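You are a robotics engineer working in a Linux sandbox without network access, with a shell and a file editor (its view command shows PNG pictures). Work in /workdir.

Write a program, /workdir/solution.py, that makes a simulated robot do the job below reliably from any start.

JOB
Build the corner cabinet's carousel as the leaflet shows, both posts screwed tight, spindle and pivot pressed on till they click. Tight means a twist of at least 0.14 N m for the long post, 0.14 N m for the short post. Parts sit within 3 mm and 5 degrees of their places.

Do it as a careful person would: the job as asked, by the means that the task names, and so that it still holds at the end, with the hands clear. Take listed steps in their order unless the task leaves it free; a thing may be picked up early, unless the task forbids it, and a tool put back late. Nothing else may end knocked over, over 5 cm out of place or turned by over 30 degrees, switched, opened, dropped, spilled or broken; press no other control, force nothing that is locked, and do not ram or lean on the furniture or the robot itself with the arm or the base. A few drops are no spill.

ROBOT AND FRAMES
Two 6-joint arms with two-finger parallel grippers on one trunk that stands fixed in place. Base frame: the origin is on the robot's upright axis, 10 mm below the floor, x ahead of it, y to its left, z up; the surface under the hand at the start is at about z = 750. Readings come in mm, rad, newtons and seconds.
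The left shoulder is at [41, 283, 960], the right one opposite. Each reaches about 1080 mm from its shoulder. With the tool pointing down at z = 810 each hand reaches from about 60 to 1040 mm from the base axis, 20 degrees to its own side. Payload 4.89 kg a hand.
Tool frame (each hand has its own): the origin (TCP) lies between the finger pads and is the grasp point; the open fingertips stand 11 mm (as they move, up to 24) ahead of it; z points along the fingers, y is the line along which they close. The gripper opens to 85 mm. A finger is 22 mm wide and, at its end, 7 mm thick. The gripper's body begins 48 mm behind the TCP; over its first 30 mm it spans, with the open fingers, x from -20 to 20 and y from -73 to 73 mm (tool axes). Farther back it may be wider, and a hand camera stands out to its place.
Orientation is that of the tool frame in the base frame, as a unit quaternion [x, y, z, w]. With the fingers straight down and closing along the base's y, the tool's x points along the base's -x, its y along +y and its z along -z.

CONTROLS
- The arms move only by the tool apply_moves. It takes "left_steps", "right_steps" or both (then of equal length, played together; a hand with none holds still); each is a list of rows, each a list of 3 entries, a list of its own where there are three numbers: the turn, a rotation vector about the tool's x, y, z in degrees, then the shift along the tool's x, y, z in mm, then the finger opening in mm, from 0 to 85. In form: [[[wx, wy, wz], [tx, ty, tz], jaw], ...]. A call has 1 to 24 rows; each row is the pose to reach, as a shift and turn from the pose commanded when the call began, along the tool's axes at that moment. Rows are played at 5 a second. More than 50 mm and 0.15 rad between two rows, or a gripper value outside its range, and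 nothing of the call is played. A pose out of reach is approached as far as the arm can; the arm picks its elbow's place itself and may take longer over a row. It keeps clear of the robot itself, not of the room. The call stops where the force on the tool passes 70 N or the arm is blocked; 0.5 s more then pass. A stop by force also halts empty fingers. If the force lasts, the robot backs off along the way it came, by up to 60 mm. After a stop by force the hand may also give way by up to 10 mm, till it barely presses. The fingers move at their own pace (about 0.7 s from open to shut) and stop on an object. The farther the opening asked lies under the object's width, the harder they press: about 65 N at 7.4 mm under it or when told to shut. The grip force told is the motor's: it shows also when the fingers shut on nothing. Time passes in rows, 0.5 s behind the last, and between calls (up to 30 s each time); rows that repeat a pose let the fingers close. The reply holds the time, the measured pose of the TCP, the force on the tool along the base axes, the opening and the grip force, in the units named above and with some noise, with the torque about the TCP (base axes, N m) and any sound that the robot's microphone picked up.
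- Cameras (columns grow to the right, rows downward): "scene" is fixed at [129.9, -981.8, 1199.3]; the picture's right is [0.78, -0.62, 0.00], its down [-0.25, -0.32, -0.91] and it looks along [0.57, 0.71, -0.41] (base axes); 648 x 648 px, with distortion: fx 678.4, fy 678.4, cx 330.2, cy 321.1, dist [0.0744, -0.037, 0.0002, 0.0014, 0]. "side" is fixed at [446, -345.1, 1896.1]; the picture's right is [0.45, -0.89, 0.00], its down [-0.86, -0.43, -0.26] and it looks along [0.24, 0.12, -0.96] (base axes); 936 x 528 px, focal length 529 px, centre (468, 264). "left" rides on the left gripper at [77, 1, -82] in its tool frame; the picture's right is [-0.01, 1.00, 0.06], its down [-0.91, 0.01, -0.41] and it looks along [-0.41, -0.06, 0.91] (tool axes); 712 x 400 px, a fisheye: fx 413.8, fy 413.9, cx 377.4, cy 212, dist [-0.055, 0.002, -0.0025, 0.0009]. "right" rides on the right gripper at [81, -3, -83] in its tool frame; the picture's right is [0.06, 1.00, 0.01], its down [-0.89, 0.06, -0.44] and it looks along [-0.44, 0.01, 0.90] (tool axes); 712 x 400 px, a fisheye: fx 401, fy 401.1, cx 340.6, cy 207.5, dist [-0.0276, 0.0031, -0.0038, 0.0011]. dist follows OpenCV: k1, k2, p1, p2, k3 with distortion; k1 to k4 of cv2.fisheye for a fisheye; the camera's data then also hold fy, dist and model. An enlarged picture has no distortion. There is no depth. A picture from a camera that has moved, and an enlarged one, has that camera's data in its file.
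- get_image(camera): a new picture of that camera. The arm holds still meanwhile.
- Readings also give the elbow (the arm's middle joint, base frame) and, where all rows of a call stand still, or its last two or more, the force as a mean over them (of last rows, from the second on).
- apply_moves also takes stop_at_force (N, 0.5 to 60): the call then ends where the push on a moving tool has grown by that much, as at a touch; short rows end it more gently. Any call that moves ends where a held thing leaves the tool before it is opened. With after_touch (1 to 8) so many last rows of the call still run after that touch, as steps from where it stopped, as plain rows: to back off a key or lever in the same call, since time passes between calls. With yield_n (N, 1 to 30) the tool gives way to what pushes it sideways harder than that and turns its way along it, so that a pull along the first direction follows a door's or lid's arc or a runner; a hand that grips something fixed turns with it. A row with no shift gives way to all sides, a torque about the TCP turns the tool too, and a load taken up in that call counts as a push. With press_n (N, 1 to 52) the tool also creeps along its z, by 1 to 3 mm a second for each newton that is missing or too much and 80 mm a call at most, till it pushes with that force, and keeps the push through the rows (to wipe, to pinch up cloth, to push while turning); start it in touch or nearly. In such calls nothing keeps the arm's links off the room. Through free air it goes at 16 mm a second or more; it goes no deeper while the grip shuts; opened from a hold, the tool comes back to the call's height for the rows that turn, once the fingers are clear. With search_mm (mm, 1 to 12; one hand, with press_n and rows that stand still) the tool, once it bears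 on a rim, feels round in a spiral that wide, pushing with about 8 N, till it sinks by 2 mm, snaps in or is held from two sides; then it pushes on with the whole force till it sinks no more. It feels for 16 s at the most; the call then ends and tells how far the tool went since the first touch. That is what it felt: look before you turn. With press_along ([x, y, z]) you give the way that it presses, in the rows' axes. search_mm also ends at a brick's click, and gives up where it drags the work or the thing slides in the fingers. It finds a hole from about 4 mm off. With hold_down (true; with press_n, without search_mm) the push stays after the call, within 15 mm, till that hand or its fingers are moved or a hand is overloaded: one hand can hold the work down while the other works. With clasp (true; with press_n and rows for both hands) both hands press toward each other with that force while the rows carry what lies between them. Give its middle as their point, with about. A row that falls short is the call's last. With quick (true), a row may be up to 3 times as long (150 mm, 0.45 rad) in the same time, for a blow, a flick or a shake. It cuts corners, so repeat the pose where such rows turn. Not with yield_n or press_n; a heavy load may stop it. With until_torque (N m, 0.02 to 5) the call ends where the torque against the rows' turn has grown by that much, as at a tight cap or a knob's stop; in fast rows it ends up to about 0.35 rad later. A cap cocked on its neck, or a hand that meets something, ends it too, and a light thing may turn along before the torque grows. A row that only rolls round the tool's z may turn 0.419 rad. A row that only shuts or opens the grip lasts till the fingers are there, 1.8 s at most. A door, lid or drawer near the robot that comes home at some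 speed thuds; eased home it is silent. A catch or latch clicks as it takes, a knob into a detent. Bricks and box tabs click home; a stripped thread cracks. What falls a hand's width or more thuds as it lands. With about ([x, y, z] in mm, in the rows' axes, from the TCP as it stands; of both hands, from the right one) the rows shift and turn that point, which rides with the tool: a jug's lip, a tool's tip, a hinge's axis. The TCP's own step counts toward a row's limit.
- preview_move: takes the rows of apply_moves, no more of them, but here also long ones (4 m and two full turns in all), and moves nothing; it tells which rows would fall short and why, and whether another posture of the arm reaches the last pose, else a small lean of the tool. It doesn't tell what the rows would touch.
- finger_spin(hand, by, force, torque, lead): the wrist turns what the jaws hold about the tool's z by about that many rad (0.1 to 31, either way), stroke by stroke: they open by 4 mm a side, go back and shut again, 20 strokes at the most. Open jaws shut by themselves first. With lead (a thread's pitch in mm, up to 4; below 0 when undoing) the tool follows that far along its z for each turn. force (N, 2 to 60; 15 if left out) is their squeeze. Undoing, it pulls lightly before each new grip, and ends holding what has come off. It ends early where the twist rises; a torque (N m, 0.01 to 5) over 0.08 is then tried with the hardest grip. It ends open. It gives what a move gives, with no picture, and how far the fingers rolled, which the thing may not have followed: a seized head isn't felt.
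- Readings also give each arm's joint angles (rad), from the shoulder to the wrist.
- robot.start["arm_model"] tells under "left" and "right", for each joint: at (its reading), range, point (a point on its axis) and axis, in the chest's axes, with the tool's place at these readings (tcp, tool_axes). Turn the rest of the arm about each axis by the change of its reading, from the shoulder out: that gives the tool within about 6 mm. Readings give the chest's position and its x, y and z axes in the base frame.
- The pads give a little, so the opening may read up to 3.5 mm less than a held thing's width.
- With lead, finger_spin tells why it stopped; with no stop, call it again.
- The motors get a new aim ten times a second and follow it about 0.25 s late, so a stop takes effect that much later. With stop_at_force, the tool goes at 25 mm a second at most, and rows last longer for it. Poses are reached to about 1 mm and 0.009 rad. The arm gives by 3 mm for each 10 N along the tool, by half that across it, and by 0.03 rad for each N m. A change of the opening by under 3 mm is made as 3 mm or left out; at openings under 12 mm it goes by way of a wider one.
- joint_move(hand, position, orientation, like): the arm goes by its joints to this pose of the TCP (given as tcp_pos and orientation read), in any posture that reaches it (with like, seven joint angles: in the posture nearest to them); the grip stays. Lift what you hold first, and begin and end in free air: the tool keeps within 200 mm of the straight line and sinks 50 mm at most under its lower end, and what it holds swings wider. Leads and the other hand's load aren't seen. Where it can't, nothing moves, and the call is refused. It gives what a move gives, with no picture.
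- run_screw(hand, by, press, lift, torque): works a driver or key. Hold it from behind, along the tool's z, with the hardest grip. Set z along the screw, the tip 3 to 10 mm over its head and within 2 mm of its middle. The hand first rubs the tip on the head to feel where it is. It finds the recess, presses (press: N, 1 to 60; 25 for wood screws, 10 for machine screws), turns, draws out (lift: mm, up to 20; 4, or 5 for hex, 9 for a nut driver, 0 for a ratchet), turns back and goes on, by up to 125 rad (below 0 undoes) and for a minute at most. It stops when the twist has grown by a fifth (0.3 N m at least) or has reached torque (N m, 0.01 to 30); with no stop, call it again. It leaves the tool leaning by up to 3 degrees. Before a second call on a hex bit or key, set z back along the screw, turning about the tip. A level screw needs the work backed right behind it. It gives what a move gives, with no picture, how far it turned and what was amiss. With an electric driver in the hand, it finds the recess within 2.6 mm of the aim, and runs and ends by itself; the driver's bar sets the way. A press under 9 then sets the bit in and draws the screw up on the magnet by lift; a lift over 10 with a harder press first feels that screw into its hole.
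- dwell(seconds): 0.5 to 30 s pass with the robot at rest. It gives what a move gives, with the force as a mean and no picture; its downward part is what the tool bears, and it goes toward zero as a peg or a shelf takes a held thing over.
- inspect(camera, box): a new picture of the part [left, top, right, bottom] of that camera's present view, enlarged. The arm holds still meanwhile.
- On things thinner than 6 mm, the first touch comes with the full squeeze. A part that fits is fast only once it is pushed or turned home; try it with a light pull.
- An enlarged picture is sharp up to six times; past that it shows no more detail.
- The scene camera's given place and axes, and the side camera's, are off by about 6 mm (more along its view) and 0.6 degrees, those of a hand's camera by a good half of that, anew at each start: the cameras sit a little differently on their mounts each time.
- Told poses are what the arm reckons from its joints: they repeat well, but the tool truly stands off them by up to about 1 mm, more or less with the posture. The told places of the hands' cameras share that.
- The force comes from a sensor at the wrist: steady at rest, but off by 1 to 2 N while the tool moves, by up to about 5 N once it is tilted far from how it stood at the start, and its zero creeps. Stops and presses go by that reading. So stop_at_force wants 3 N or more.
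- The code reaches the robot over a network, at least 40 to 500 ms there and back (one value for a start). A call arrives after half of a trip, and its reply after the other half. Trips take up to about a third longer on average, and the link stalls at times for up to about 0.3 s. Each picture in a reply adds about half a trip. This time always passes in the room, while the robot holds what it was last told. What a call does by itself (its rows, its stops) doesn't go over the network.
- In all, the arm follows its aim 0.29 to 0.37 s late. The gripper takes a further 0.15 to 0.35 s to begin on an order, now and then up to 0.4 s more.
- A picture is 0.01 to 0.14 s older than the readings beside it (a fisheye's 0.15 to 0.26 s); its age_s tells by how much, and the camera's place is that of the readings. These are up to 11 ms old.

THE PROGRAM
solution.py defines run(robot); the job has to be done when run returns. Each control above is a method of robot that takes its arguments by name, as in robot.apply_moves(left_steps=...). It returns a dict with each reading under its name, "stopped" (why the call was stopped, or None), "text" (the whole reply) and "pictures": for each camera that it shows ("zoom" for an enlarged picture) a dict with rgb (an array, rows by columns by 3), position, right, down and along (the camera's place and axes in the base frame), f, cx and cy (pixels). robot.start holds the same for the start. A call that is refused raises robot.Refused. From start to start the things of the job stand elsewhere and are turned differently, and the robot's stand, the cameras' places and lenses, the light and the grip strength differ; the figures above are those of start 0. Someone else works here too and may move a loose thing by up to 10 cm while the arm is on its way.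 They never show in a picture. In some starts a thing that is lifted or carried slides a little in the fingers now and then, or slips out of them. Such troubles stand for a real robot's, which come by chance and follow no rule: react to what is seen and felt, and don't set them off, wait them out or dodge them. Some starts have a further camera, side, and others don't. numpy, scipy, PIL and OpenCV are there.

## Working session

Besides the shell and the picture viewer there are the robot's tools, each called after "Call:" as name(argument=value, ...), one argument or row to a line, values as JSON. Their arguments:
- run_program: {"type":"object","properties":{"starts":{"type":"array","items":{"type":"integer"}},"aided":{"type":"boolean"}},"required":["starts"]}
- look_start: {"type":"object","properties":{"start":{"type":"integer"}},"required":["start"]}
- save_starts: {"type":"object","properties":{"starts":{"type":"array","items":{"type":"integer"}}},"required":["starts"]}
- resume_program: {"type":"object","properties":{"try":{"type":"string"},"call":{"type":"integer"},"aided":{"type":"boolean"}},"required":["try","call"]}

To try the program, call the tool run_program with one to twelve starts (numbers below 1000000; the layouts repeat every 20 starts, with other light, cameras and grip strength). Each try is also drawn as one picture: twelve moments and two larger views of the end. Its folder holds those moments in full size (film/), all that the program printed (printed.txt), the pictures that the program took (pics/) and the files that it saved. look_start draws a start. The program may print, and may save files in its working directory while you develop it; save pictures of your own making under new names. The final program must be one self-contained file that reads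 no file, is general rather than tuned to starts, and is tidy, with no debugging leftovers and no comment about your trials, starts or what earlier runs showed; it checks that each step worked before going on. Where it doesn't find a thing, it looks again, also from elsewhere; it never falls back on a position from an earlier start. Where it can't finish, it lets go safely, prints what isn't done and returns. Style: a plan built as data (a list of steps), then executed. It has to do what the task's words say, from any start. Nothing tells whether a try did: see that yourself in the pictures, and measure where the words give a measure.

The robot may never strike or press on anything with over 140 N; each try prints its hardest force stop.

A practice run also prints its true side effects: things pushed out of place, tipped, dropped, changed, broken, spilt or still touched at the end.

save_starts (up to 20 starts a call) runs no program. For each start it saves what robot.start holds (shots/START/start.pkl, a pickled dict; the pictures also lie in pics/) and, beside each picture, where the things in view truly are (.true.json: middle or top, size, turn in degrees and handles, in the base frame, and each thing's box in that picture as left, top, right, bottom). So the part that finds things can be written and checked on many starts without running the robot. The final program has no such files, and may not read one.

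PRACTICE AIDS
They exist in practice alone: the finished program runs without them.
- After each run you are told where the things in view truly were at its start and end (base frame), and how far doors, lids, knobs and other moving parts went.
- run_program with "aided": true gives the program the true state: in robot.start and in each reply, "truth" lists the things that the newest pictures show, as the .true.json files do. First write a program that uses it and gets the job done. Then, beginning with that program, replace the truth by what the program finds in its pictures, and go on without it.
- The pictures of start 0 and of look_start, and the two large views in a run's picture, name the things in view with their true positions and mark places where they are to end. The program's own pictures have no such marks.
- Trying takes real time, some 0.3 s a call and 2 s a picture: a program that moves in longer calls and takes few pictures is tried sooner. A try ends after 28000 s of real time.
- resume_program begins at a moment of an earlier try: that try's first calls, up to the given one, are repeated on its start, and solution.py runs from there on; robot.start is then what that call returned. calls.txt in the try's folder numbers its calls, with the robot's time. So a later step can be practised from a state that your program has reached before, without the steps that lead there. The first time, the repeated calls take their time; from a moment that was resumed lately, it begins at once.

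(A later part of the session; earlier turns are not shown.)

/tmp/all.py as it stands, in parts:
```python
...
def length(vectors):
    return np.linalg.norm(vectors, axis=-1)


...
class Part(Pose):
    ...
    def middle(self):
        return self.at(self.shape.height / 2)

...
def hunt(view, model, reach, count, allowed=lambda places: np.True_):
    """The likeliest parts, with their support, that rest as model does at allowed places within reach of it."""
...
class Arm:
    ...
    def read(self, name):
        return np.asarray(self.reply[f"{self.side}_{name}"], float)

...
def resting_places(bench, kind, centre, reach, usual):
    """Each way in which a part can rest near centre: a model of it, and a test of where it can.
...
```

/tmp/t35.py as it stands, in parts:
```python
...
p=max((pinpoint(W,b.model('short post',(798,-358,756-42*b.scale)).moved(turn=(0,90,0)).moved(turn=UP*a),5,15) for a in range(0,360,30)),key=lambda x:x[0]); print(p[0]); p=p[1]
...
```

```bash
cd /workdir && cat src/g_steps.py
```

```text
# ------------------------------------------------------- finding and fetching

def seats_for(bench, step, choice=1):
    """The step's part in its place, in every turn that will do; a divider has the choice of so many free slots."""
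    foot = np.append(column(bench).pos[:2], bench.built[0].at(step.height)[2])
    if step.kind == "divider":
        shelf = mount_for(bench, step.kind)
        slots = [shelf.rot @ yawed(90 * quarter) for quarter in range(4)]
        slots = [(shelf.at(DECKS["shelf"]) + 80.5 * shelf.scale * slot[:, 0], slot) for slot in slots]
        free = [pair for pair in slots if all(length(part.pos - pair[0]) > 30 for part in bench.built)]
        free.sort(key=lambda pair: -pair[0][1])
        return [bench.model(step.kind, foot, slot @ yawed(turn)) for foot, slot in free[:choice] for turn in (0, 180)]
    turns = range(0, 360, 90 if step.kind == "shelf" else 15)
    return [bench.model(step.kind, foot, bench.built[0].rot @ yawed(turn)) for turn in turns]


def follow_mount(bench, mount, found):
    """Move what is built so far to where its part mount was found; a change in height is mostly noise."""
    was = copy.copy(mount)
    riders = bench.built[bench.built.index(mount):] if mount.shape.period else []
    for part in bench.built:
        part.put(part.carried(was, found) if part in riders else part.shifted((found.pos - was.pos) * (1, 1, 0.4)))


def follow_deck(bench, deck, group):
    """Find a tray, base or shelf again and move the group of parts with it; gives whether it had moved."""
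    views = bench.glances(deck.middle, deck.radius + 120)
    for view in views:
        view.blockers = [solid for solid in view.blockers if solid not in group]
    was, (support, found) = copy.copy(deck), pinpoint(views, deck, 120, 45)
    moved = support > LIKELY and length(found.marks - deck.marks).max() > 4
    for part in group if moved else ():
        part.put(part.carried(was, found))
    return moved


def relocate(bench, part):
    """Find a part again that has been moved, alone or with what bears it."""
    if part in bench.built or part is bench.pending:
        bearers = [([other for other in bench.built if other.kind in DECKS][-1], {*bench.built, part})]
    else:
        bearers = [(tray, [other for other in bench.parts if tray.distance(other.pos) < 3])
                   for tray in bench.of_kind("tray") if tray.distance(part.pos) < 3]
    if not any(follow_deck(bench, *bearer) for bearer in bearers) and part in bench.loose:
        bench.loose.remove(part)
        bench.loose.append(search(bench, part.kind, part.pos))


def choose(bench, step):
    """A loose part for the step, a fallen one before the others, and the arm to bring it."""
    seats = seats_for(bench, step)
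    if not [part for part in bench.loose if part.kind == step.kind]:
        bench.loose.append(search(bench, step.kind, seats[0].pos))
    leftward = (seats[0].pos - column(bench).pos)[1]
    plans = [lambda arm, part: plan_grasp(bench, arm, part, seats),
             lambda arm, part: plan_grasp(bench, arm, part, stopovers(bench, arm, part, seats)),
             lambda arm, part: not part.sunk and plan_nudge(bench, arm, part)]

    def effort(option):
        plan, arm, part = option
        wrong_side = step.kind == "divider" and leftward * arm.shoulder[1] < 0
        astray = part.askew or not part.upright or length((part.pos - column(bench).pos)[:2]) < 130
        return (not astray, plans.index(plan),
                length(part.pos - arm.shoulder) + 400 * wrong_side + 500 * (arm is not bench.arms_for(part.pos)[0])
                + length(arm.aim.pos - seats[0].pos) / 4)

    options = itertools.product(plans, bench.arms, [part for part in bench.loose if part.kind == step.kind])
    for plan, arm, part in sorted(options, key=effort):
        with bench.supposing_parked(bench.other(arm)):
            if plan(arm, part):
                return part, arm
    raise Trouble(f"no {step.kind} can be brought to its place")


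def fetch(bench, step):
    """Take up a part for the step, by way of a stopover if it lies awkwardly; gives the arm that holds it."""
    part, arm = choose(bench, step)
    bench.park(bench.other(arm))
    if step.kind == "shelf":  # once held, it hides the post
        follow_mount(bench, column(bench), examine(bench, arm, column(bench)))
    seats = seats_for(bench, step)
    part.put(examine(bench, arm, part))
    if not plan_grasp(bench, arm, part, seats):
        places = stopovers(bench, arm, part, seats)
        if not plan_grasp(bench, arm, part, places):
            nudge(bench, arm, part)
            raise Missing(part)
        take(bench, arm, part, places)
        part = best_seat(bench, arm, arm.load, places)[1] or part
        if step.kind == "divider":
            return hand_over(bench, arm, part)
        arm.source = part
        put_back(bench, arm)
        part.put(examine(bench, arm, part))
    take(bench, arm, part, seats)
    return arm


def nudge(bench, arm, part):
    """Push or drag a part that can't be grasped where it lies into the open."""
    stroke = plan_nudge(bench, arm, part)
    if stroke is None:
        raise Trouble(f"the {part.kind} can't be got at")
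    start, end, drag = stroke
    bench.failed.append(start)
    arm.set_jaw(0)
    bench.travel(arm, backed_off(start))
    if drag:
        arm.play(sweep(arm.aim, start.shifted(3 * UP), 4) + sweep(start, start.shifted(-6 * UP), 2), stop_at_force=4)
        arm.play([arm.aim.shifted(-3 * UP)])
    if drag or not arm.play(sweep(arm.aim, start, 4), stop_at_force=5):
        arm.play(sweep(arm.aim, arm.aim.shifted(end.pos - start.pos), 4), stop_at_force=12 if drag else 3.5)
    arm.play(sweep(arm.aim, backed_off(arm.aim), 8))


def regard_swing(bench, giver, taker):
    """Measure with the taker's camera how far a divider has swung in the giver's light pinch."""
    held, tool = giver.held, giver.pose
    pinch = tool.pos + fingertip(giver.opening) * tool.rot[:, 2]
    view = taker.look(pinch, 2 * held.radius, bench.screens(taker, held))
    options = [held.turned(swing * tool.rot[:, 1], pinch) for swing in spaced(-100, 100, 1.5)]
    support, found = fit_load([view], best_match([view], options, level_grid(3, 1) @ tool.rot[:, [2, 0, 1]].T, 1.5),
                              tool.rot, slid=True)
    if support > LIKELY:
        giver.load = found.carried(tool, ORIGIN)


def hand_over(bench, giver, place):
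    """Hold a divider out at place and have the other hand take it; gives that arm."""
    taker, width, load = bench.other(giver), width_of(place), giver.load

    def hold():
        return min((pose for cost, pose, _ in top_grasps(giver.held, GRIPS[place.kind]) if not cost),
                   key=lambda pose: abs(taker.roll(pose)))

    bench.travel(giver, ORIGIN.carried(load, place))
    bench.travel(taker, backed_off(hold(), 2), width + 24)
    regard_swing(bench, giver, taker)
    bench.travel(taker, backed_off(hold(), 2))
    if not taker.play(sweep(taker.aim, hold(), 5), stop_at_force=5):
        taker.set_jaw(0)
    if not taker.grips(width):
        let_go(taker, 2)
        bench.park(taker)
        giver.load = load  # it swings back as it is laid down
        put_back(bench, giver)
        raise Trouble(f"the {place.kind} wasn't taken over")
    refuge = min(bench.vacant(place) or bench.clearings, key=lambda spot: length(spot - taker.shoulder))
    taker.take_on(giver.held, set_down(replace(place, rot=yawed(heading(place.rot[:, 0]))), refuge), doubtful=True)
    let_go(giver, 2)
    bench.park(giver)
    return taker


def take(bench, arm, part, seats):
    """Grasp the part so that it can go into one of the seats, and lift it."""
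    grasp = plan_grasp(bench, arm, part, seats)
    if grasp is None:
        raise Trouble(f"the {part.kind} can't be grasped")
    seize(bench, arm, part, *grasp)
    bench.loose.remove(part)
    arm.take_on(part, part, doubtful=part.askew)
    start = arm.aim
    if arm.play(sweep(start, start.shifted(UP * 10), 4)) or arm.read("force")[2] < -12:
        arm.play(sweep(arm.aim, start, 4))
        bench.loose.append(part)
        let_go(arm)
        raise Trouble(f"the {part.kind} doesn't come free")
    lift = next((h for h in range(20, 240, 10) if not 0 > bench.room(arm, start.shifted(UP * h)) - 12 > -99), 40)
    arm.glide(sweep(arm.aim, start.shifted(UP * lift), 8), jaw=0 if part.kind == "shelf" else None)


def seize(bench, arm, part, pose, opening, width):
    """Bring the open fingers round the part and shut them."""
    edgewise = part.kind == "divider" and width > width_of(part)
    arm.set_jaw(opening)
    bench.travel(arm, backed_off(pose))
    view = arm.look(*focus(part), bench.besides(part))
    if len(view.outline(part)[0]) > 40 and pinpoint([view], part, 3)[0] < 0.35:
        raise Missing(part)
    probe = sweep(pose, pose.shifted(4.6 * pose.rot[:, 2]), 1) if edgewise else []  # feels for what it lies on
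    if arm.play(sweep(arm.aim, pose, 5) + probe, stop_at_force=4 if edgewise else 6) or edgewise:
        bear_down(arm, fingertip(opening) - fingertip(width) - 0.7)  # the fingertips advance as they shut
    if length(arm.pose.pos - pose.pos) < 3.6:
        # A hard grip would lever a shelf against the bench, and shoot a divider out by its edges.
        arm.set_jaw(width - 3.5 if edgewise or part.kind == "shelf" else 0)
        if arm.grips(width):
            return
        arm.set_jaw(opening)
    bench.failed.append(pose)
    arm.play(sweep(arm.aim, backed_off(arm.aim), 14))
    raise Missing(part)


# ----------------------------------------------------------------- placing

def fit_load(views, held, tool, slid):
    """Fit a held part, which may have slid between the pads; gives its support, and the part."""
    sigma = [0.3, 0.7, 0.3, 0.5, 0.2, 0.5]
    if slid:
        held, sigma = snap(views, held, 15, 20, tool[:, [2, 0, 1]]), [2, 1, 2, 0.5, 2, 0.5]
    x = fit(lambda x: [(view, held.moved(tool @ x[:3], tool @ x[3:])) for view in views], sigma)
    held = held.moved(tool @ x[:3], tool @ x[3:])
    return backing(views, held), held


def regard_load(bench, arm):
    """Measure with the hand's own camera how the load lies; gives whether that could be made out well."""
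    held, tool = arm.held, arm.pose
    eye = arm.camera.carried(ORIGIN, tool).pos
    rays = unit((replace(held, shape=HUB) if held.kind == "shelf" else held).marks - eye)
    middle = unit(rays.min(0) + rays.max(0))
    view = arm.look(eye + 100 * middle, 100 * length(rays - middle).max() + 12, bench.parts)
    view.blockers.pop()
    tips = spaced(-6, 3, 1) if held.kind == "shelf" else [0]  # a shelf tips round the pads as it is lifted
    guesses = [held.turned(tip * tool.rot[:, 1], tool.pos) for tip in tips]
    guesses += [best_match([view], [guess], -UP * spaced(1.5, 24, 0.5)[:, None], 0.5) for guess in guesses]
    support, found = max((fit_load([view], guess, tool.rot, slid=False) for guess in guesses),
                         key=lambda pair: pair[0] - 0.02 * min(2, length(pair[1].marks - held.marks).mean()))
    if support > FAIR:
        arm.load = found.carried(tool, ORIGIN)
    return support > FAIR and length(found.pos - held.pos) < 12


def ask_other_hand(bench, arm, mount):
    """Measure the load against the mount under it with the other hand's camera."""
    held, helper = arm.held, bench.other(arm)
    point = (held.middle + mount.top) / 2
    views = bench.watch(helper, point, length(point - held.middle) + held.radius, held, tilts=(25, 40, 55, 70))
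    bench.park(helper)
    support, found = fit_load(views, held, arm.pose.rot, slid=True)
    if support < LIKELY:
        raise Trouble(f"the {held.kind} can't be made out in the fingers")
    for view in views:
        view.blockers = [found if solid is mount else solid for solid in view.blockers]
    support, seen = pinpoint(views, mount, 3)
    arm.load = found.shifted((mount.pos - seen.pos) * (support > LIKELY)).carried(arm.pose, ORIGIN)


def regard_mount(bench, arm, seat, above):
    """Go to the pose above by way of another side, and measure from both what the load goes onto."""
    mount = mount_for(bench, seat.kind)
    yaw, tilt, _ = angles(above)
    shift = 55 * yawed(yaw)[:, 0] * (tilt < -10 and seat.kind != "divider")  # else the load would hide the mount
    poses = [above.shifted(shift).turned(UP * turn, mount.pos) for turn in (0, 50, -50, 35, -35)]
    last, *sides = [pose for pose in poses if bench.room(arm, pose) > (0 if pose is poses[0] else 5)] or [above]
    sides.sort(key=lambda pose: abs(arm.roll(pose) - arm.roll(arm.aim)) + abs(arm.roll(pose) - arm.roll(last)))
    point, radius = (mount.top - 12 * UP, 50) if seat.kind != "divider" else ((2 * seat.middle + mount.top) / 3, 100)
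    views = []
    for pose in [*sides[:1], last]:
        bench.travel(arm, pose)
        views.append(arm.look(point, radius, bench.besides(mount)))
    support, found = pinpoint(views, mount, 15, 10 if mount.kind == "shelf" else 0, 1.5)
    if support < LIKELY:
        raise Missing(mount)
    follow_mount(bench, mount, found if mount.kind == "shelf" else replace(found, rot=mount.rot))


def line_up(bench, arm, step):
    """Bring the load over its seat and measure both; gives the seat."""
    bench.park(bench.other(arm))
    seat = (best_seat(bench, arm, arm.load, seats_for(bench, step))[1]
            or best_seat(bench, arm, arm.load, seats_for(bench, step, choice=4))[1])
    arm.attempts += 1
    if seat is None or arm.attempts > 3:
        bench.failed.append(ORIGIN.carried(arm.load, arm.source))
        put_back(bench, arm)
        raise Trouble(f"the {step.kind} can't be put in as it is held")
    mount = mount_for(bench, step.kind)
    was = copy.copy(mount)
    above = ORIGIN.carried(arm.load, seat).shifted(UP * (hover_height(bench, seat) + 18))
    if step.kind == "shelf":
        bench.travel(arm, above)
    else:
        regard_mount(bench, arm, seat, above)
    if not regard_load(bench, arm) or arm.doubtful:
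        ask_other_hand(bench, arm, mount)
    return seat.carried(was, mount)


def lower(bench, arm, step, seat):
    """Let the load down into its seat, feeling round for the way in where it catches."""
    mouth, proud = hover_height(bench, seat) - HOVER, step.proud * bench.scale
    deep = proud + np.clip(mouth - 24, 2.5, 13)  # from here on, nothing but its seat can stop it
    end, force, creep = (0.7, 4, 1.2) if seat.kind == "divider" else (min(proud, 4) - 4, 8, 1.5)
    if seat.kind == "spindle":  # the pads may meet the post before it is down
        deep = DROP

    def over(height):
        return ORIGIN.carried(arm.load, seat).shifted(UP * height)

    def height_left():
        return arm.held.pos[2] - seat.pos[2]

    arm.glide(sweep(arm.aim, over(mouth + 10), 15))
    offsets = [np.zeros(3)] + [yawed(turn)[:, 0] * size for size in (1.1, 2.2) for turn in (0, 180, 60, 240, 120, 300)]
    for index, offset in enumerate(offsets):
        heights = [height_left()]
        while heights[-1] > end:
            slow = heights[-1] > mouth - 24 or heights[-1] < deep
            heights.append(max(end, heights[-1] - (creep if slow else 5)))
        poses = [over(height).shifted(offset) for height in heights]
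        arm.play(sweep(arm.aim, poses[0], 5) + poses[1:], stop_at_force=force)
        if height_left() > deep and index % 4 == 0:
            regard_load(bench, arm)
        if step.kind.endswith("post") and height_left() < proud / 2:  # beside the stud, then
            break
        if height_left() < deep:
            return
        arm.play([arm.aim.shifted(UP * 2.5)])
    arm.play(sweep(arm.aim, over(mouth + HOVER), 8))
    arm.doubtful = True
    raise Trouble(f"the {seat.kind} doesn't go in")


def let_go(arm, times=1):
    """Open the fingers and back off."""
    arm.load = None
    arm.set_jaw(max(15, arm.opening + 9))
    arm.glide(sweep(arm.aim, backed_off(arm.aim, times), 14))


def put_back(bench, arm):
    """Return the load to where it was taken from."""
    pose = ORIGIN.carried(arm.load, arm.source)
    bench.travel(arm, pose.shifted(UP * (arm.source.sunk + 25)))
    arm.play(sweep(arm.aim, pose, 3), stop_at_force=6)
    bench.loose.append(arm.source)
    let_go(arm)


# --------------------------------------------------------------- fastening

LEAD = 1.5  # of the posts' threads, in a turn
SNUG, TIGHT = 0.07, 0.35  # N m


def rest(bench, arm, seat):
    """Leave the part to its own weight."""
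    let_go(arm)


def twist(arm, seat, turn, pace, **options):
    """Turn the tool clockwise about the seat's axis, following the thread; gives why it stopped."""
    start = arm.aim
    return arm.play([start.turned(-UP * angle, seat.pos).shifted(-UP * LEAD * angle / 360)
                     for angle in spaced(0, turn, pace)[1:]], **options)


def stroke_left(arm):
    return arm.roll(arm.aim) + ROLL_LIMIT - 2


def bear_down(arm, depth):
    """Aim this far under where the tool is, so that the arm's give makes the push."""
    arm.play(sweep(arm.aim, arm.aim.shifted(UP * (arm.pose.pos[2] - depth - arm.aim.pos[2])), 4))


def regrip(bench, arm, seat):
    """Take the post anew from straight above, with the wrist turned all the way back."""
    post = replace(seat, pos=np.append(seat.pos[:2], max(seat.pos[2], arm.held.pos[2])))
    pose = Pose(next(top_grasps(post, GRIPS[post.kind]))[1].pos, attitude(arm.bearing(post.pos) + ROLL_LIMIT - 2, 0))
    bear_down(arm, 0)
    if arm.aim.rot[2, 2] < -0.995:
        arm.load = None
        arm.set_jaw(width_of(post) + 9)
        arm.glide([pose.turned(UP * angle, pose.pos) for angle in spaced(arm.roll(arm.aim) - arm.roll(pose), 0, 22)])
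    else:
        let_go(arm)
        bench.travel(arm, backed_off(pose, 2), width_of(post) + 25)
        arm.glide(sweep(arm.aim, pose, 8))
    arm.set_jaw(0)
    arm.load = post.carried(arm.pose, ORIGIN)


def tighten(arm, seat, torque):
    """Turn on bit by bit, pushing so that the base stays; gives whether the twist has reached torque."""
    bear_down(arm, 11)
    for _ in range(12):
        twist(arm, seat, 4, 2)
        if arm.read("ft_torque")[2] > torque:
            return True
    return False


def screw(bench, arm, seat):
    """Run a post down its thread, stroke by stroke, and tighten it."""
    turns = itertools.takewhile(lambda turn: bench.room(arm, arm.aim.turned(-UP * turn, seat.pos), bare=True) > 8,
                                range(10, 130, 10))
    bear_down(arm, 1.5)
    twist(arm, seat, max(turns, default=0), 7.5)  # starts the thread, so that the post stands by itself
    regrip(bench, arm, seat)
    slack, snug = arm.read("ft_torque")[2], False
    for _ in range(30):
        if not snug:
            bear_down(arm, 2.5)
            snug = twist(arm, seat, min(166, stroke_left(arm)), 7, until_torque=SNUG)
        elif tighten(arm, seat, slack + TIGHT):
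            bear_down(arm, 0)
            return let_go(arm)
        else:
            snug = False
        snug = snug or arm.read("ft_torque")[2] > slack + SNUG
        if stroke_left(arm) < 50:
            regrip(bench, arm, seat)
    if arm.play(sweep(arm.aim, arm.pose.shifted(UP * 15), 1), stop_at_force=10):
        let_go(arm)
    raise Trouble(f"the {seat.kind} doesn't get tight")


def press(bench, arm, seat):
    """Push a part home with the shut fingers, harder and harder till it clicks."""
    let_go(arm)
    home = Pose(seat.top + UP * fingertip(0), attitude(arm.bearing(seat.pos), 0))
    bench.loose.append(seat)
    bench.travel(arm, home.shifted(UP * 20))
    arm.set_jaw(0)
    for force in (10, 24, 40, 56, 60):
        arm.play(sweep(arm.aim, home.shifted(-UP * (force * 0.55 + 2)), 2), stop_at_force=force)
        if arm.clicks:
            break
    arm.glide(sweep(arm.aim, home.shifted(UP * 30), 10))
    arm.set_jaw(60)
    if not arm.clicks:
        raise Trouble(f"the {seat.kind} doesn't click")
    bench.loose.remove(seat)


# -------------------------------------------------------------------- plan

@dataclass(frozen=True)
class Step:
    kind: str
    height: float  # of the part's foot over the bench, at nominal size
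    fasten: object = rest
    proud: float = 0.0  # how much higher it stands before it is fastened


def tier(height):
    """A shelf on its bearing, with four dividers and a lock ring."""
    return [Step("bearing", height), Step("shelf", height + 10),
            *(Step("divider", height + 13) for _ in range(4)), Step("lock ring", height + 50)]


PLAN = [
    Step("long post", 32, screw, 8),
    *tier(32),
    Step("sleeve", 94),
    Step("short post", 202, screw, 7),
    *tier(194),
    Step("spindle", 270, press, 2),
    Step("pivot", 310, press, 2),
]


def misplacement(part, seat):
    """How far a part stands beside or over its seat."""
    return length(np.maximum(part.pos - seat.pos, (-np.inf, -np.inf, 0)))


def confirm(bench):
    """Check that the part last put in sits in its seat, and count it as built."""
    seat = bench.pending
    arm, mount = bench.nearest_hand(seat.pos), mount_for(bench, seat.kind)
    found = examine(bench, arm, seat)
    if misplacement(found, seat) > 2.5:  # the loose base may have slid, or the shelf have turned
        was, slid = copy.copy(mount), mount.shifted((found.pos - seat.pos) * (1, 1, 0))
        follow_mount(bench, mount, examine(bench, arm, mount) if seat.kind == "divider" else slid)
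        seat.put(seat.carried(was, mount))
        found = examine(bench, arm, seat)
    bench.pending = None
    if misplacement(found, seat) > 3:
        seat.put(found)
        raise Trouble(f"the {seat.kind} doesn't sit in its place")
    bench.loose.remove(seat)
    bench.built.append(seat)
    if seat.kind in COLUMN:
        follow_mount(bench, seat, found)
    else:
        seat.put(found)


def fit_part(bench, step):
    """One attempt at a step; it goes on with a part that is still held, or unchecked, from the last."""
    if bench.pending not in bench.loose:
        arm = next((arm for arm in bench.arms if arm.load is not None), None) or fetch(bench, step)
        seat = line_up(bench, arm, step)
        lower(bench, arm, step, seat)
        step.fasten(bench, arm, seat)
        bench.pending = seat
        bench.loose.append(seat)
    confirm(bench)


def retrieve(bench, step, lost):
    """Find a part that has left the fingers; from right over its seat, it will have fallen in."""
    seat = min(seats_for(bench, step, choice=4), key=lambda seat: length(seat.marks - lost.marks).max())
    if length((seat.pos - lost.pos)[:2]) > 15:
        bench.loose.append(search(bench, step.kind, lost.middle))
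    else:
        bench.loose.append(seat.shifted(UP * step.proud))
        bench.pending = bench.loose[-1] if step.fasten is rest else None


def carry_out(bench, step):
    """Do a step, finding again what has gone astray on the way."""
    try:
        fit_part(bench, step)
    except Missing as trouble:
        if trouble.part in bench.parts:
            relocate(bench, trouble.part)
        else:
            retrieve(bench, step, trouble.part)
        raise


def unload(bench, arm):
    """Put what the arm holds back, or else onto whatever is under it."""
    with contextlib.suppress(Trouble):
        put_back(bench, arm)
    if arm.load is not None:
        arm.play(sweep(arm.aim, arm.aim.shifted(UP * (bench.level - arm.held.skin[:, 2].min())), 5), stop_at_force=5)
        let_go(arm)


def withdraw(bench):
    """Put down what is held and take the hands out of the way."""
    for arm in sorted(bench.arms, key=lambda arm: arm.load is not None):
        with contextlib.suppress(*SETBACKS):
            if arm.load is not None:
                unload(bench, arm)
        with contextlib.suppress(*SETBACKS):
            persist(bench.park, arm)


def run(robot):
    bench = Bench(robot)
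    remaining = list(PLAN)
    try:
        survey(bench)
        while remaining:
            persist(carry_out, bench, remaining[0], tries=12)
            remaining.pop(0)
        print("The carousel is built.")
    except SETBACKS as trouble:
        print(f"Stopped: {trouble}. Not fitted: {', '.join(step.kind for step in remaining)}.")
    withdraw(bench)
```

```bash
cd /workdir && cat src/b_vision.py; cat /tmp/t35.py
```

```text
# ------------------------------------------------------------------ vision

# Ranges of warmth (log of red over blue, against a shelf's) and of brightness
# (against the picture's median) that a colour may show.
COLOURS = {
    "teal": ((-9.0, -0.3), (0.0, 9.0)),
    "dark": ((-0.6, 0.3), (0.0, 0.85)),
    "pale": ((-0.35, 0.25), (0.55, 9.0)),
    "steel": ((-0.45, 0.35), (0.2, 9.0)),
    "warm": ((0.2, 9.0), (0.2, 9.0)),
}


def sample(image, pixels):
    """Image values at pixel positions, zero outside it."""
    flat = pixels.reshape(-1, 2).astype(np.float32)
    rows = np.pad(flat, ((0, 512 - len(flat) % 512), (0, 0))).reshape(-1, 512, 2)
    values = cv2.remap(image, rows, None, cv2.INTER_LINEAR)
    return values.reshape(-1, *image.shape[2:])[:len(flat)].reshape(*pixels.shape[:-1], *image.shape[2:])


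def in_sight(points, eye, blockers):
    """Which of the points none of the blockers hides from eye."""
    free = np.ones(len(points), bool)
    for solid in blockers:
        free[free] = ~solid.hides(points[free], eye)
    return free


class View:
    """An undistorted picture, its camera's place and its edges."""

    def __init__(self, picture, blockers=(), white=None, point=None, radius=None, hinges=()):
        self.point, self.radius = point, radius  # what it was aimed at
        self.eye = np.asarray(picture["position"], float)
        self.rot = Rotation.from_matrix(np.c_[picture["right"], picture["down"], picture["along"]]).as_matrix()
        self.focal = picture["f"]
        self.centre = np.array([picture["cx"], picture["cy"]])
        self.hinges = hinges  # the wrist joints that carry the camera
        self.blockers = list(blockers)  # parts that may hide what is looked for
        self.white = white  # warmth of a shelf in this camera
        self.rgb = cv2.GaussianBlur(np.asarray(picture["rgb"], np.float32), (0, 0), 0.9)
        gx, gy = (cv2.Sobel(self.rgb, cv2.CV_32F, *order, scale=1 / 8) for order in ((1, 0), (0, 1)))
        self.energy = (gx * gx + gy * gy).mean(2)
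        self.slant = np.dstack([(gx * gx - gy * gy).mean(2), 2 * (gx * gy).mean(2)])
        self.grain = max(0.7, 1.8 * float(np.sqrt(np.median(self.energy))))
        self.brightness = float(np.median(self.rgb.mean(2)))
        self.fields = {}

    def corrected(self, error):
        """The same picture with the camera shifted and turned in its own axes, and the wrist bent."""
        camera = Pose(self.eye + self.rot @ error[:3], self.rot @ rotation(error[3:6])).bent(self.hinges, error[6:])
        view = copy.copy(self)
        view.eye, view.rot = camera.pos, camera.rot
        return view

    def project(self, points):
        seen = (points - self.eye) @ self.rot
        return self.centre + self.focal * seen[..., :2] / np.maximum(seen[..., 2:], 1.0)

    def inside(self, pixels):
        return ((pixels > 3) & (pixels < np.array(self.rgb.shape[1::-1]) - 4)).all(-1)

    def shows(self, points):
        return self.inside(self.project(points)) & in_sight(points, self.eye, self.blockers)

    def pixel_size(self, points):
        return np.maximum((points - self.eye) @ self.rot[:, 2], 1.0) / self.focal

    def warmth(self, points):
        rgb = sample(self.rgb, self.project(points)) + 6
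        return np.log(rgb[..., 0] / rgb[..., 2])

    def colour_share(self, part, shifts=np.zeros((1, 3)), patches=None):
        """For each shift of the part, the share of its patches that show its colour."""
        points = (part.patches if patches is None else patches) + shifts[:, None]
        pixels = self.project(points)
        good = self.inside(pixels)
        if self.white is not None:
            shades = self.warmth(points) - self.white, sample(self.rgb, pixels).mean(-1) / self.brightness
            for shade, (low, high) in zip(shades, COLOURS[part.shape.colour]):
                good &= (low < shade) & (shade < high)
        return good.mean(1)

    def outline(self, part, alone=False):
        """Points of the part's visible edges, in its own axes, and their normals in the picture."""
        rows = part.shape.outline(part.local(self.eye))
        rows = rows[rows[:, 2] >= part.sunk - 0.01]
        if not alone:
            rows = rows[self.shows(part.world(rows[:, :3]))]
        rows = rows[~part.hides(part.world(rows[:, :3]), self.eye)]
        points = rows[:, :3]
        along = unit(self.project(part.world(points + 0.1 * rows[:, 3:])) - self.project(part.world(points)))
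        return points, along[:, ::-1] * (1, -1)

    def agreement(self, part, shifts, step, most=400, alone=False):
        """For each shift of the part, how well the picture's edges run along its outline."""
        blur = round(float(np.clip(0.45 * step / self.pixel_size(part.middle), 0.5, 6)) * 2) / 2
        if blur not in self.fields:
            field = self.slant / (self.energy + 4 * self.grain ** 2)[..., None]
            self.fields[blur] = cv2.GaussianBlur(field, (0, 0), blur)
        points, normals = self.outline(part, alone)
        if len(points) < 12:
            return np.zeros(len(shifts))
        chosen = np.linspace(0, len(points) - 1, min(most, len(points))).astype(int)
        nx, ny = normals[chosen].T
        found = sample(self.fields[blur], self.project(part.world(points[chosen]) + shifts[:, None]))
        return (found[..., 0] @ (nx * nx - ny * ny) + found[..., 1] @ (2 * nx * ny)) / len(chosen)

    def match(self, part, reach):
        """Pair outline points with edges up to reach away.

        Gives the paired points, their normals, the edges' pixels and how many points were tried.
        """
        points, normals = self.outline(part)
        span = int(np.clip(reach / self.pixel_size(part.middle), 2, 40)) + 1
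        offsets = np.arange(-span, span + 1.0)
        pixels = self.project(part.world(points))
        lines = pixels[:, None] + offsets[:, None] * normals[:, None]
        nx, ny = normals.T[..., None]
        slant, energy = sample(self.slant, lines), sample(self.energy, lines)
        across = slant[..., 0] * (nx * nx - ny * ny) + slant[..., 1] * 2 * nx * ny
        strength = np.sqrt(np.maximum(across, 0))
        before, here, after = strength[:, :-2], strength[:, 1:-1], strength[:, 2:]
        peak = (here >= before) & (here > after) & (here > self.grain) & (across > 0.6 * energy)[:, 1:-1]
        merit = peak * np.sqrt(here) * np.exp(-(offsets[1:-1] / span) ** 2 * 1.5)
        rows = np.flatnonzero(peak.any(1))
        best = rows, merit[rows].argmax(1)
        fine = 0.5 * (before[best] - after[best]) / (before[best] - 2 * here[best] + after[best])
        found = pixels[rows] + normals[rows] * (offsets[best[1] + 1] + fine)[:, None]
        return points[rows], normals[rows], found, len(points)

    def misfit(self, part, points, normals, found):
        """Distances of paired points from their edges, in units of what is to be expected."""
        world = part.world(points)
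        return ((self.project(world) - found) * normals).sum(1) / np.hypot(0.5, 0.15 / self.pixel_size(world))

    def support(self, part):
        """The share of the part's outline that lies on edges of the picture."""
        *pairs, tried = self.match(part, 0.5)
        return float((np.abs(self.misfit(part, *pairs)) < 2.5).sum() / max(tried, 30))


def fit(model, sigma, reaches=(1.5, 1.0, 0.6, 0.5)):
    """The parameters that lay the outlines onto the edges.

    model maps parameters to pairs of view and part; sigma is how far from zero each may well be.
    """
    sigma = np.asarray(sigma, float)
    x = np.zeros(len(sigma))
    for reach in reaches:
        pairs = [view.match(part, reach)[:3] for view, part in model(x)]
        worth = np.concatenate([np.full(len(p[0]), 25 / max(len(p[0]), 60)) for p in pairs])

        def misfit(x):
            return np.concatenate([view.misfit(part, *p) for (view, part), p in zip(model(x), pairs)])

        errors = misfit(x)
        slopes = np.stack([(misfit(x + 1e-3 * axis) - errors) / 1e-3 for axis in np.eye(len(x))], 1)
        step = np.zeros(len(x))
        for tolerance in np.geomspace(max(4 * reach, 1.5), 1.2, 5):
            weighted = slopes.T * (worth / (1 + ((errors + slopes @ step) / tolerance) ** 2))
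            step = -np.linalg.solve(weighted @ slopes + np.diag(sigma ** -2), weighted @ errors + x / sigma ** 2)
        x += step
    return x


def turn_shows(part, axis=UP):
    """Whether a turn about axis changes the part's looks."""
    return part.shape.period is not None or abs(part.rot[:, 2] @ axis) < 0.98


def turn_step(part, step, axis=UP):
    """The turn about axis that moves the part's ends by about step."""
    ends = part.world(part.shape.marks) - part.middle
    return np.degrees(1.5 * step / length(np.cross(ends, axis)).max())


def settle(views, part, rise=0.05, reaches=(1.5, 1.0, 0.6, 0.5)):
    """Fit a part that is nearly in place; rise is how uncertain its height is."""
    free = part.askew and len(views) > 1
    sigma = [5, 5, 3, 3, 3, 3] if free else [5, 5, rise, 0.01, 0.01, 0.01 + 5 * turn_shows(part)]
    x = fit(lambda x: [(view, part.moved(x[:3], x[3:])) for view in views], sigma, reaches)
    return part.moved(x[:3], x[3:])


def best_match(views, options, shifts, step, most=400):
    """The one of the optional parts, at the one of the shifts, that agrees best with the views."""
    scores = np.array([sum(view.agreement(option, shifts, step, most) for view in views) for option in options])
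    option, shift = np.unravel_index(scores.argmax(), scores.shape)
    return options[option].shifted(shifts[shift])


def snap(views, part, reach, swing=0.0, plane=np.eye(3)):
    """Find a part that has slid by up to reach, and turned by up to swing, in the x-y plane of these axes."""
    finest = max(0.4, 0.8 * views[0].pixel_size(part.middle))
    axis = plane[:, 2]
    while True:
        step = max(reach / 10, finest)
        turn = turn_step(part, step, axis)
        count = int(np.ceil(swing / turn)) if turn_shows(part, axis) else 0
        options = [part.moved(turn=axis * turn * i) for i in range(-count, count + 1)]
        part = best_match(views, options, level_grid(reach, step) @ plane.T, step)
        if step <= finest:
            return part
        reach, swing = 2 * step, min(swing, 1.5 * turn)


def tumble(views, part, steps=(4, 2.5, 1.5, 1)):
    """Find a part that looks about right in the first view, but may lean and lie higher or lower."""
    dice = np.random.default_rng(0)
    ray = unit(views[0].eye - part.middle)
    shifts = (level_grid(2, 1)[:, None] + ray * np.arange(-7, 8)[:, None]).reshape(-1, 3)
    for step in steps:
        turns = dice.normal(0, 3 * step, (60, 3))
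        options = [part.moved(turn=turn - 0.8 * ray * (turn @ ray)) for turn in turns]
        part = best_match(views, [part, *options], step * shifts, step, 100)
    return part


def backing(views, part):
    return float(np.mean([view.support(part) for view in views]))


def pinpoint(views, part, reach, swing=0.0, rise=0.0):
    """Find a part within reach, swing and rise of its place; gives its support, and the part."""
    guesses = [snap(views, part.shifted(UP * lift), reach, swing) for lift in spaced(-rise, rise, 1.5)]
    options = [settle(views, guess, 0.3 + rise / 3, reaches=(1, 0.6, 0.4)) for guess in [*guesses, part]]
    return max(((backing(views, option), option) for option in options), key=lambda pair: pair[0])


def hunt(view, model, reach, count, allowed=lambda places: np.True_):
    """The likeliest parts, with their support, that rest as model does at allowed places within reach of it."""
    step = max(1.2, 2 * view.pixel_size(model.middle), model.radius / 40)
    swing = turn_step(model, 1.3 * step)
    turns = np.arange(0, model.shape.period if model.upright else 360, swing) if turn_shows(model) else [0]
    cell = level_grid(22 * step, step)
    hits = []
    for offset in level_grid(reach, 45 * step):
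        part = model.shifted(offset)
        near = cell[view.inside(view.project(part.middle + cell)) & (length(offset + cell) < reach)]
        if len(near) and model.kind not in ("base", "tray"):
            centre = np.append(part.middle[:2], part.patches[:, 2].mean()) if abs(part.rot[2, 2]) > 0.9 else part.middle
            near = near[view.colour_share(part, near, centre if turn_shows(part) else None) > 0.55]
        if len(near):
            near = near[allowed(part.middle + near) & view.shows(part.middle + 3 * UP + near)]
        for turn in turns if len(near) else []:
            option = part.moved(turn=UP * turn)
            shifts = near[view.colour_share(option, near) > 0.55]
            if len(shifts):
                scores = view.agreement(option, shifts, step, most=80, alone=True)
                hits += [(scores[i], option, shifts[i]) for i in np.argsort(-scores)[:25]]
    places, found = np.zeros((0, 3)), []
    for _, option, shift in sorted(hits, key=lambda hit: -hit[0])[:3000]:
        if len(found) < count and not (length(places - option.pos - shift) < max(8 + 2 * step, model.radius / 3)).any():
            places = np.vstack([places, option.pos + shift])
            found.append(settle([view], snap([view], option.shifted(shift), 2 * step, swing), reaches=(1, 0.5)))
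    rated = [(view.support(part), part) for part in found if view.colour_share(part)[0] > 0.55]
    return sorted(rated, key=lambda pair: -pair[0])
exec(open('/workdir/dev/lib.py').read())
r=Run('025_start132'); b=bench_at('025_start132',0)
I=[i for i,m in enumerate(r.meta) if m['n']<=67 and m['radius']==165]; V=[r.view(i,b.parts) for i in I]
import re
L=[l for l in open(r.dir+'/log.txt') if 'PIN short post' in l and l.startswith('[40')]; print(L[:2])
i=[i for i,m in enumerate(r.meta) if 401<m['n']<=406][-2:]; W=[r.view(k) for k in i]
p=max((pinpoint(W,b.model('short post',(798,-358,756-42*b.scale)).moved(turn=(0,90,0)).moved(turn=UP*a),5,15) for a in range(0,360,30)),key=lambda x:x[0]); print(p[0]); p=p[1]
ims=[]
for v in V[:3]:
    im=v.img.copy(); draw(im,v,p,(255,0,255)); ims.append(im); print(v.support(p),v.shows(p.marks).mean(),v.colour_share(p),length((p.middle-v.point)[:2]))
print(rate(b,V,p)[0])
montage(ims,3,w=600)
```

```bash
cd /workdir && cat > /tmp/t36.py <<'EOF'
exec(open('/tmp/t35.py').read())
import time
print(p.pos,p.middle,p.rot[:,2],b.level)
for v in V[:3]:
    for model,allowed in resting_places(b,'short post',v.point,v.radius,False):
        if model.upright or abs(model.middle[2]-p.middle[2])>5: continue
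        t=time.time()
        print('model',model.middle,allowed(p.middle[None]),length((p.middle-model.middle)[:2]),1.3*v.radius)
        H=hunt(v,model,1.3*v.radius,12,allowed)
        print(time.time()-t,[(round(s,2),np.round(q.middle-p.middle)[:2].tolist(),round(float(q.rot[:,2]@p.rot[:,2]),2)) for s,q in H])
EOF
python3 /tmp/t36.py
```

```text
['[405 1066] PIN short post [0.62 0.64] [ 793.1 -318.5  755.7] d [-0.5  0.4  0. ] r [-0.  -0.   0.1] \n', '[405 1066] PIN short post [0.72 0.74] [ 801.8 -397.   755.9] d [-0.5  0.2  0.2] r [-0.  -0.   0.1] \n']
0.7301601987945436
0.6233766233766234 1.0 [1.] 147.52535557535862
0.5514018691588785 1.0 [1.] 165.16185939544349
0.0 0.0 [0.] 250.1435713116067
0.5891618932770576
[ 801.87 -396.85  755.85] [ 797.45 -357.68  755.85] [-0.11  0.99 -0.  ] 743.9274156767423
model [ 941.41 -325.47  755.66] [ True] 147.52535557535862 214.5
44.32120227813721 [(0.55, [-22.0, 27.0], -0.01), (0.42, [38.0, 33.0], 0.01), (0.42, [38.0, 33.0], -0.01), (0.4, [40.0, 13.0], 0.01), (0.38, [40.0, 10.0], -0.01), (0.37, [42.0, -9.0], -0.01), (0.33, [32.0, 36.0], -0.15), (0.29, [174.0, 219.0], -0.94), (0.25, [174.0, 219.0], 0.94), (0.21, [40.0, -0.0], 0.17), (0.16, [223.0, 193.0], 0.46)]
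model [ 884.69 -217.44  755.66] [ True] 165.16185939544349 214.5
21.322232246398926 [(0.63, [0.0, 0.0], 1.0), (0.62, [0.0, 0.0], -1.0), (0.27, [201.0, 165.0], 0.99), (0.2, [293.0, 169.0], -0.98), (0.18, [217.0, 150.0], 0.98), (0.17, [217.0, 150.0], -0.99), (0.15, [204.0, 146.0], -0.99), (0.1, [262.0, 163.0], 1.0), (0.1, [259.0, 164.0], -1.0), (0.09, [276.0, 164.0], -1.0), (0.07, [273.0, 165.0], 1.0), (0.06, [290.0, 172.0], 0.94)]
model [ 827.96 -109.4   755.66] [ True] 250.14357131160668 214.5
24.379192352294922 [(0.27, [191.0, 144.0], 1.0), (0.26, [208.0, 144.0], 1.0), (0.26, [191.0, 143.0], -1.0), (0.23, [209.0, 144.0], -1.0), (0.15, [115.0, 447.0], -0.72), (0.13, [-9.0, 290.0], -0.94), (0.12, [-9.0, 290.0], 0.93), (0.12, [53.0, 328.0], -0.99), (0.09, [1.0, 295.0], -0.94), (0.05, [4.0, 297.0], 0.95), (0.03, [217.0, 170.0], -1.0), (0.01, [229.0, 169.0], -1.0)]
```

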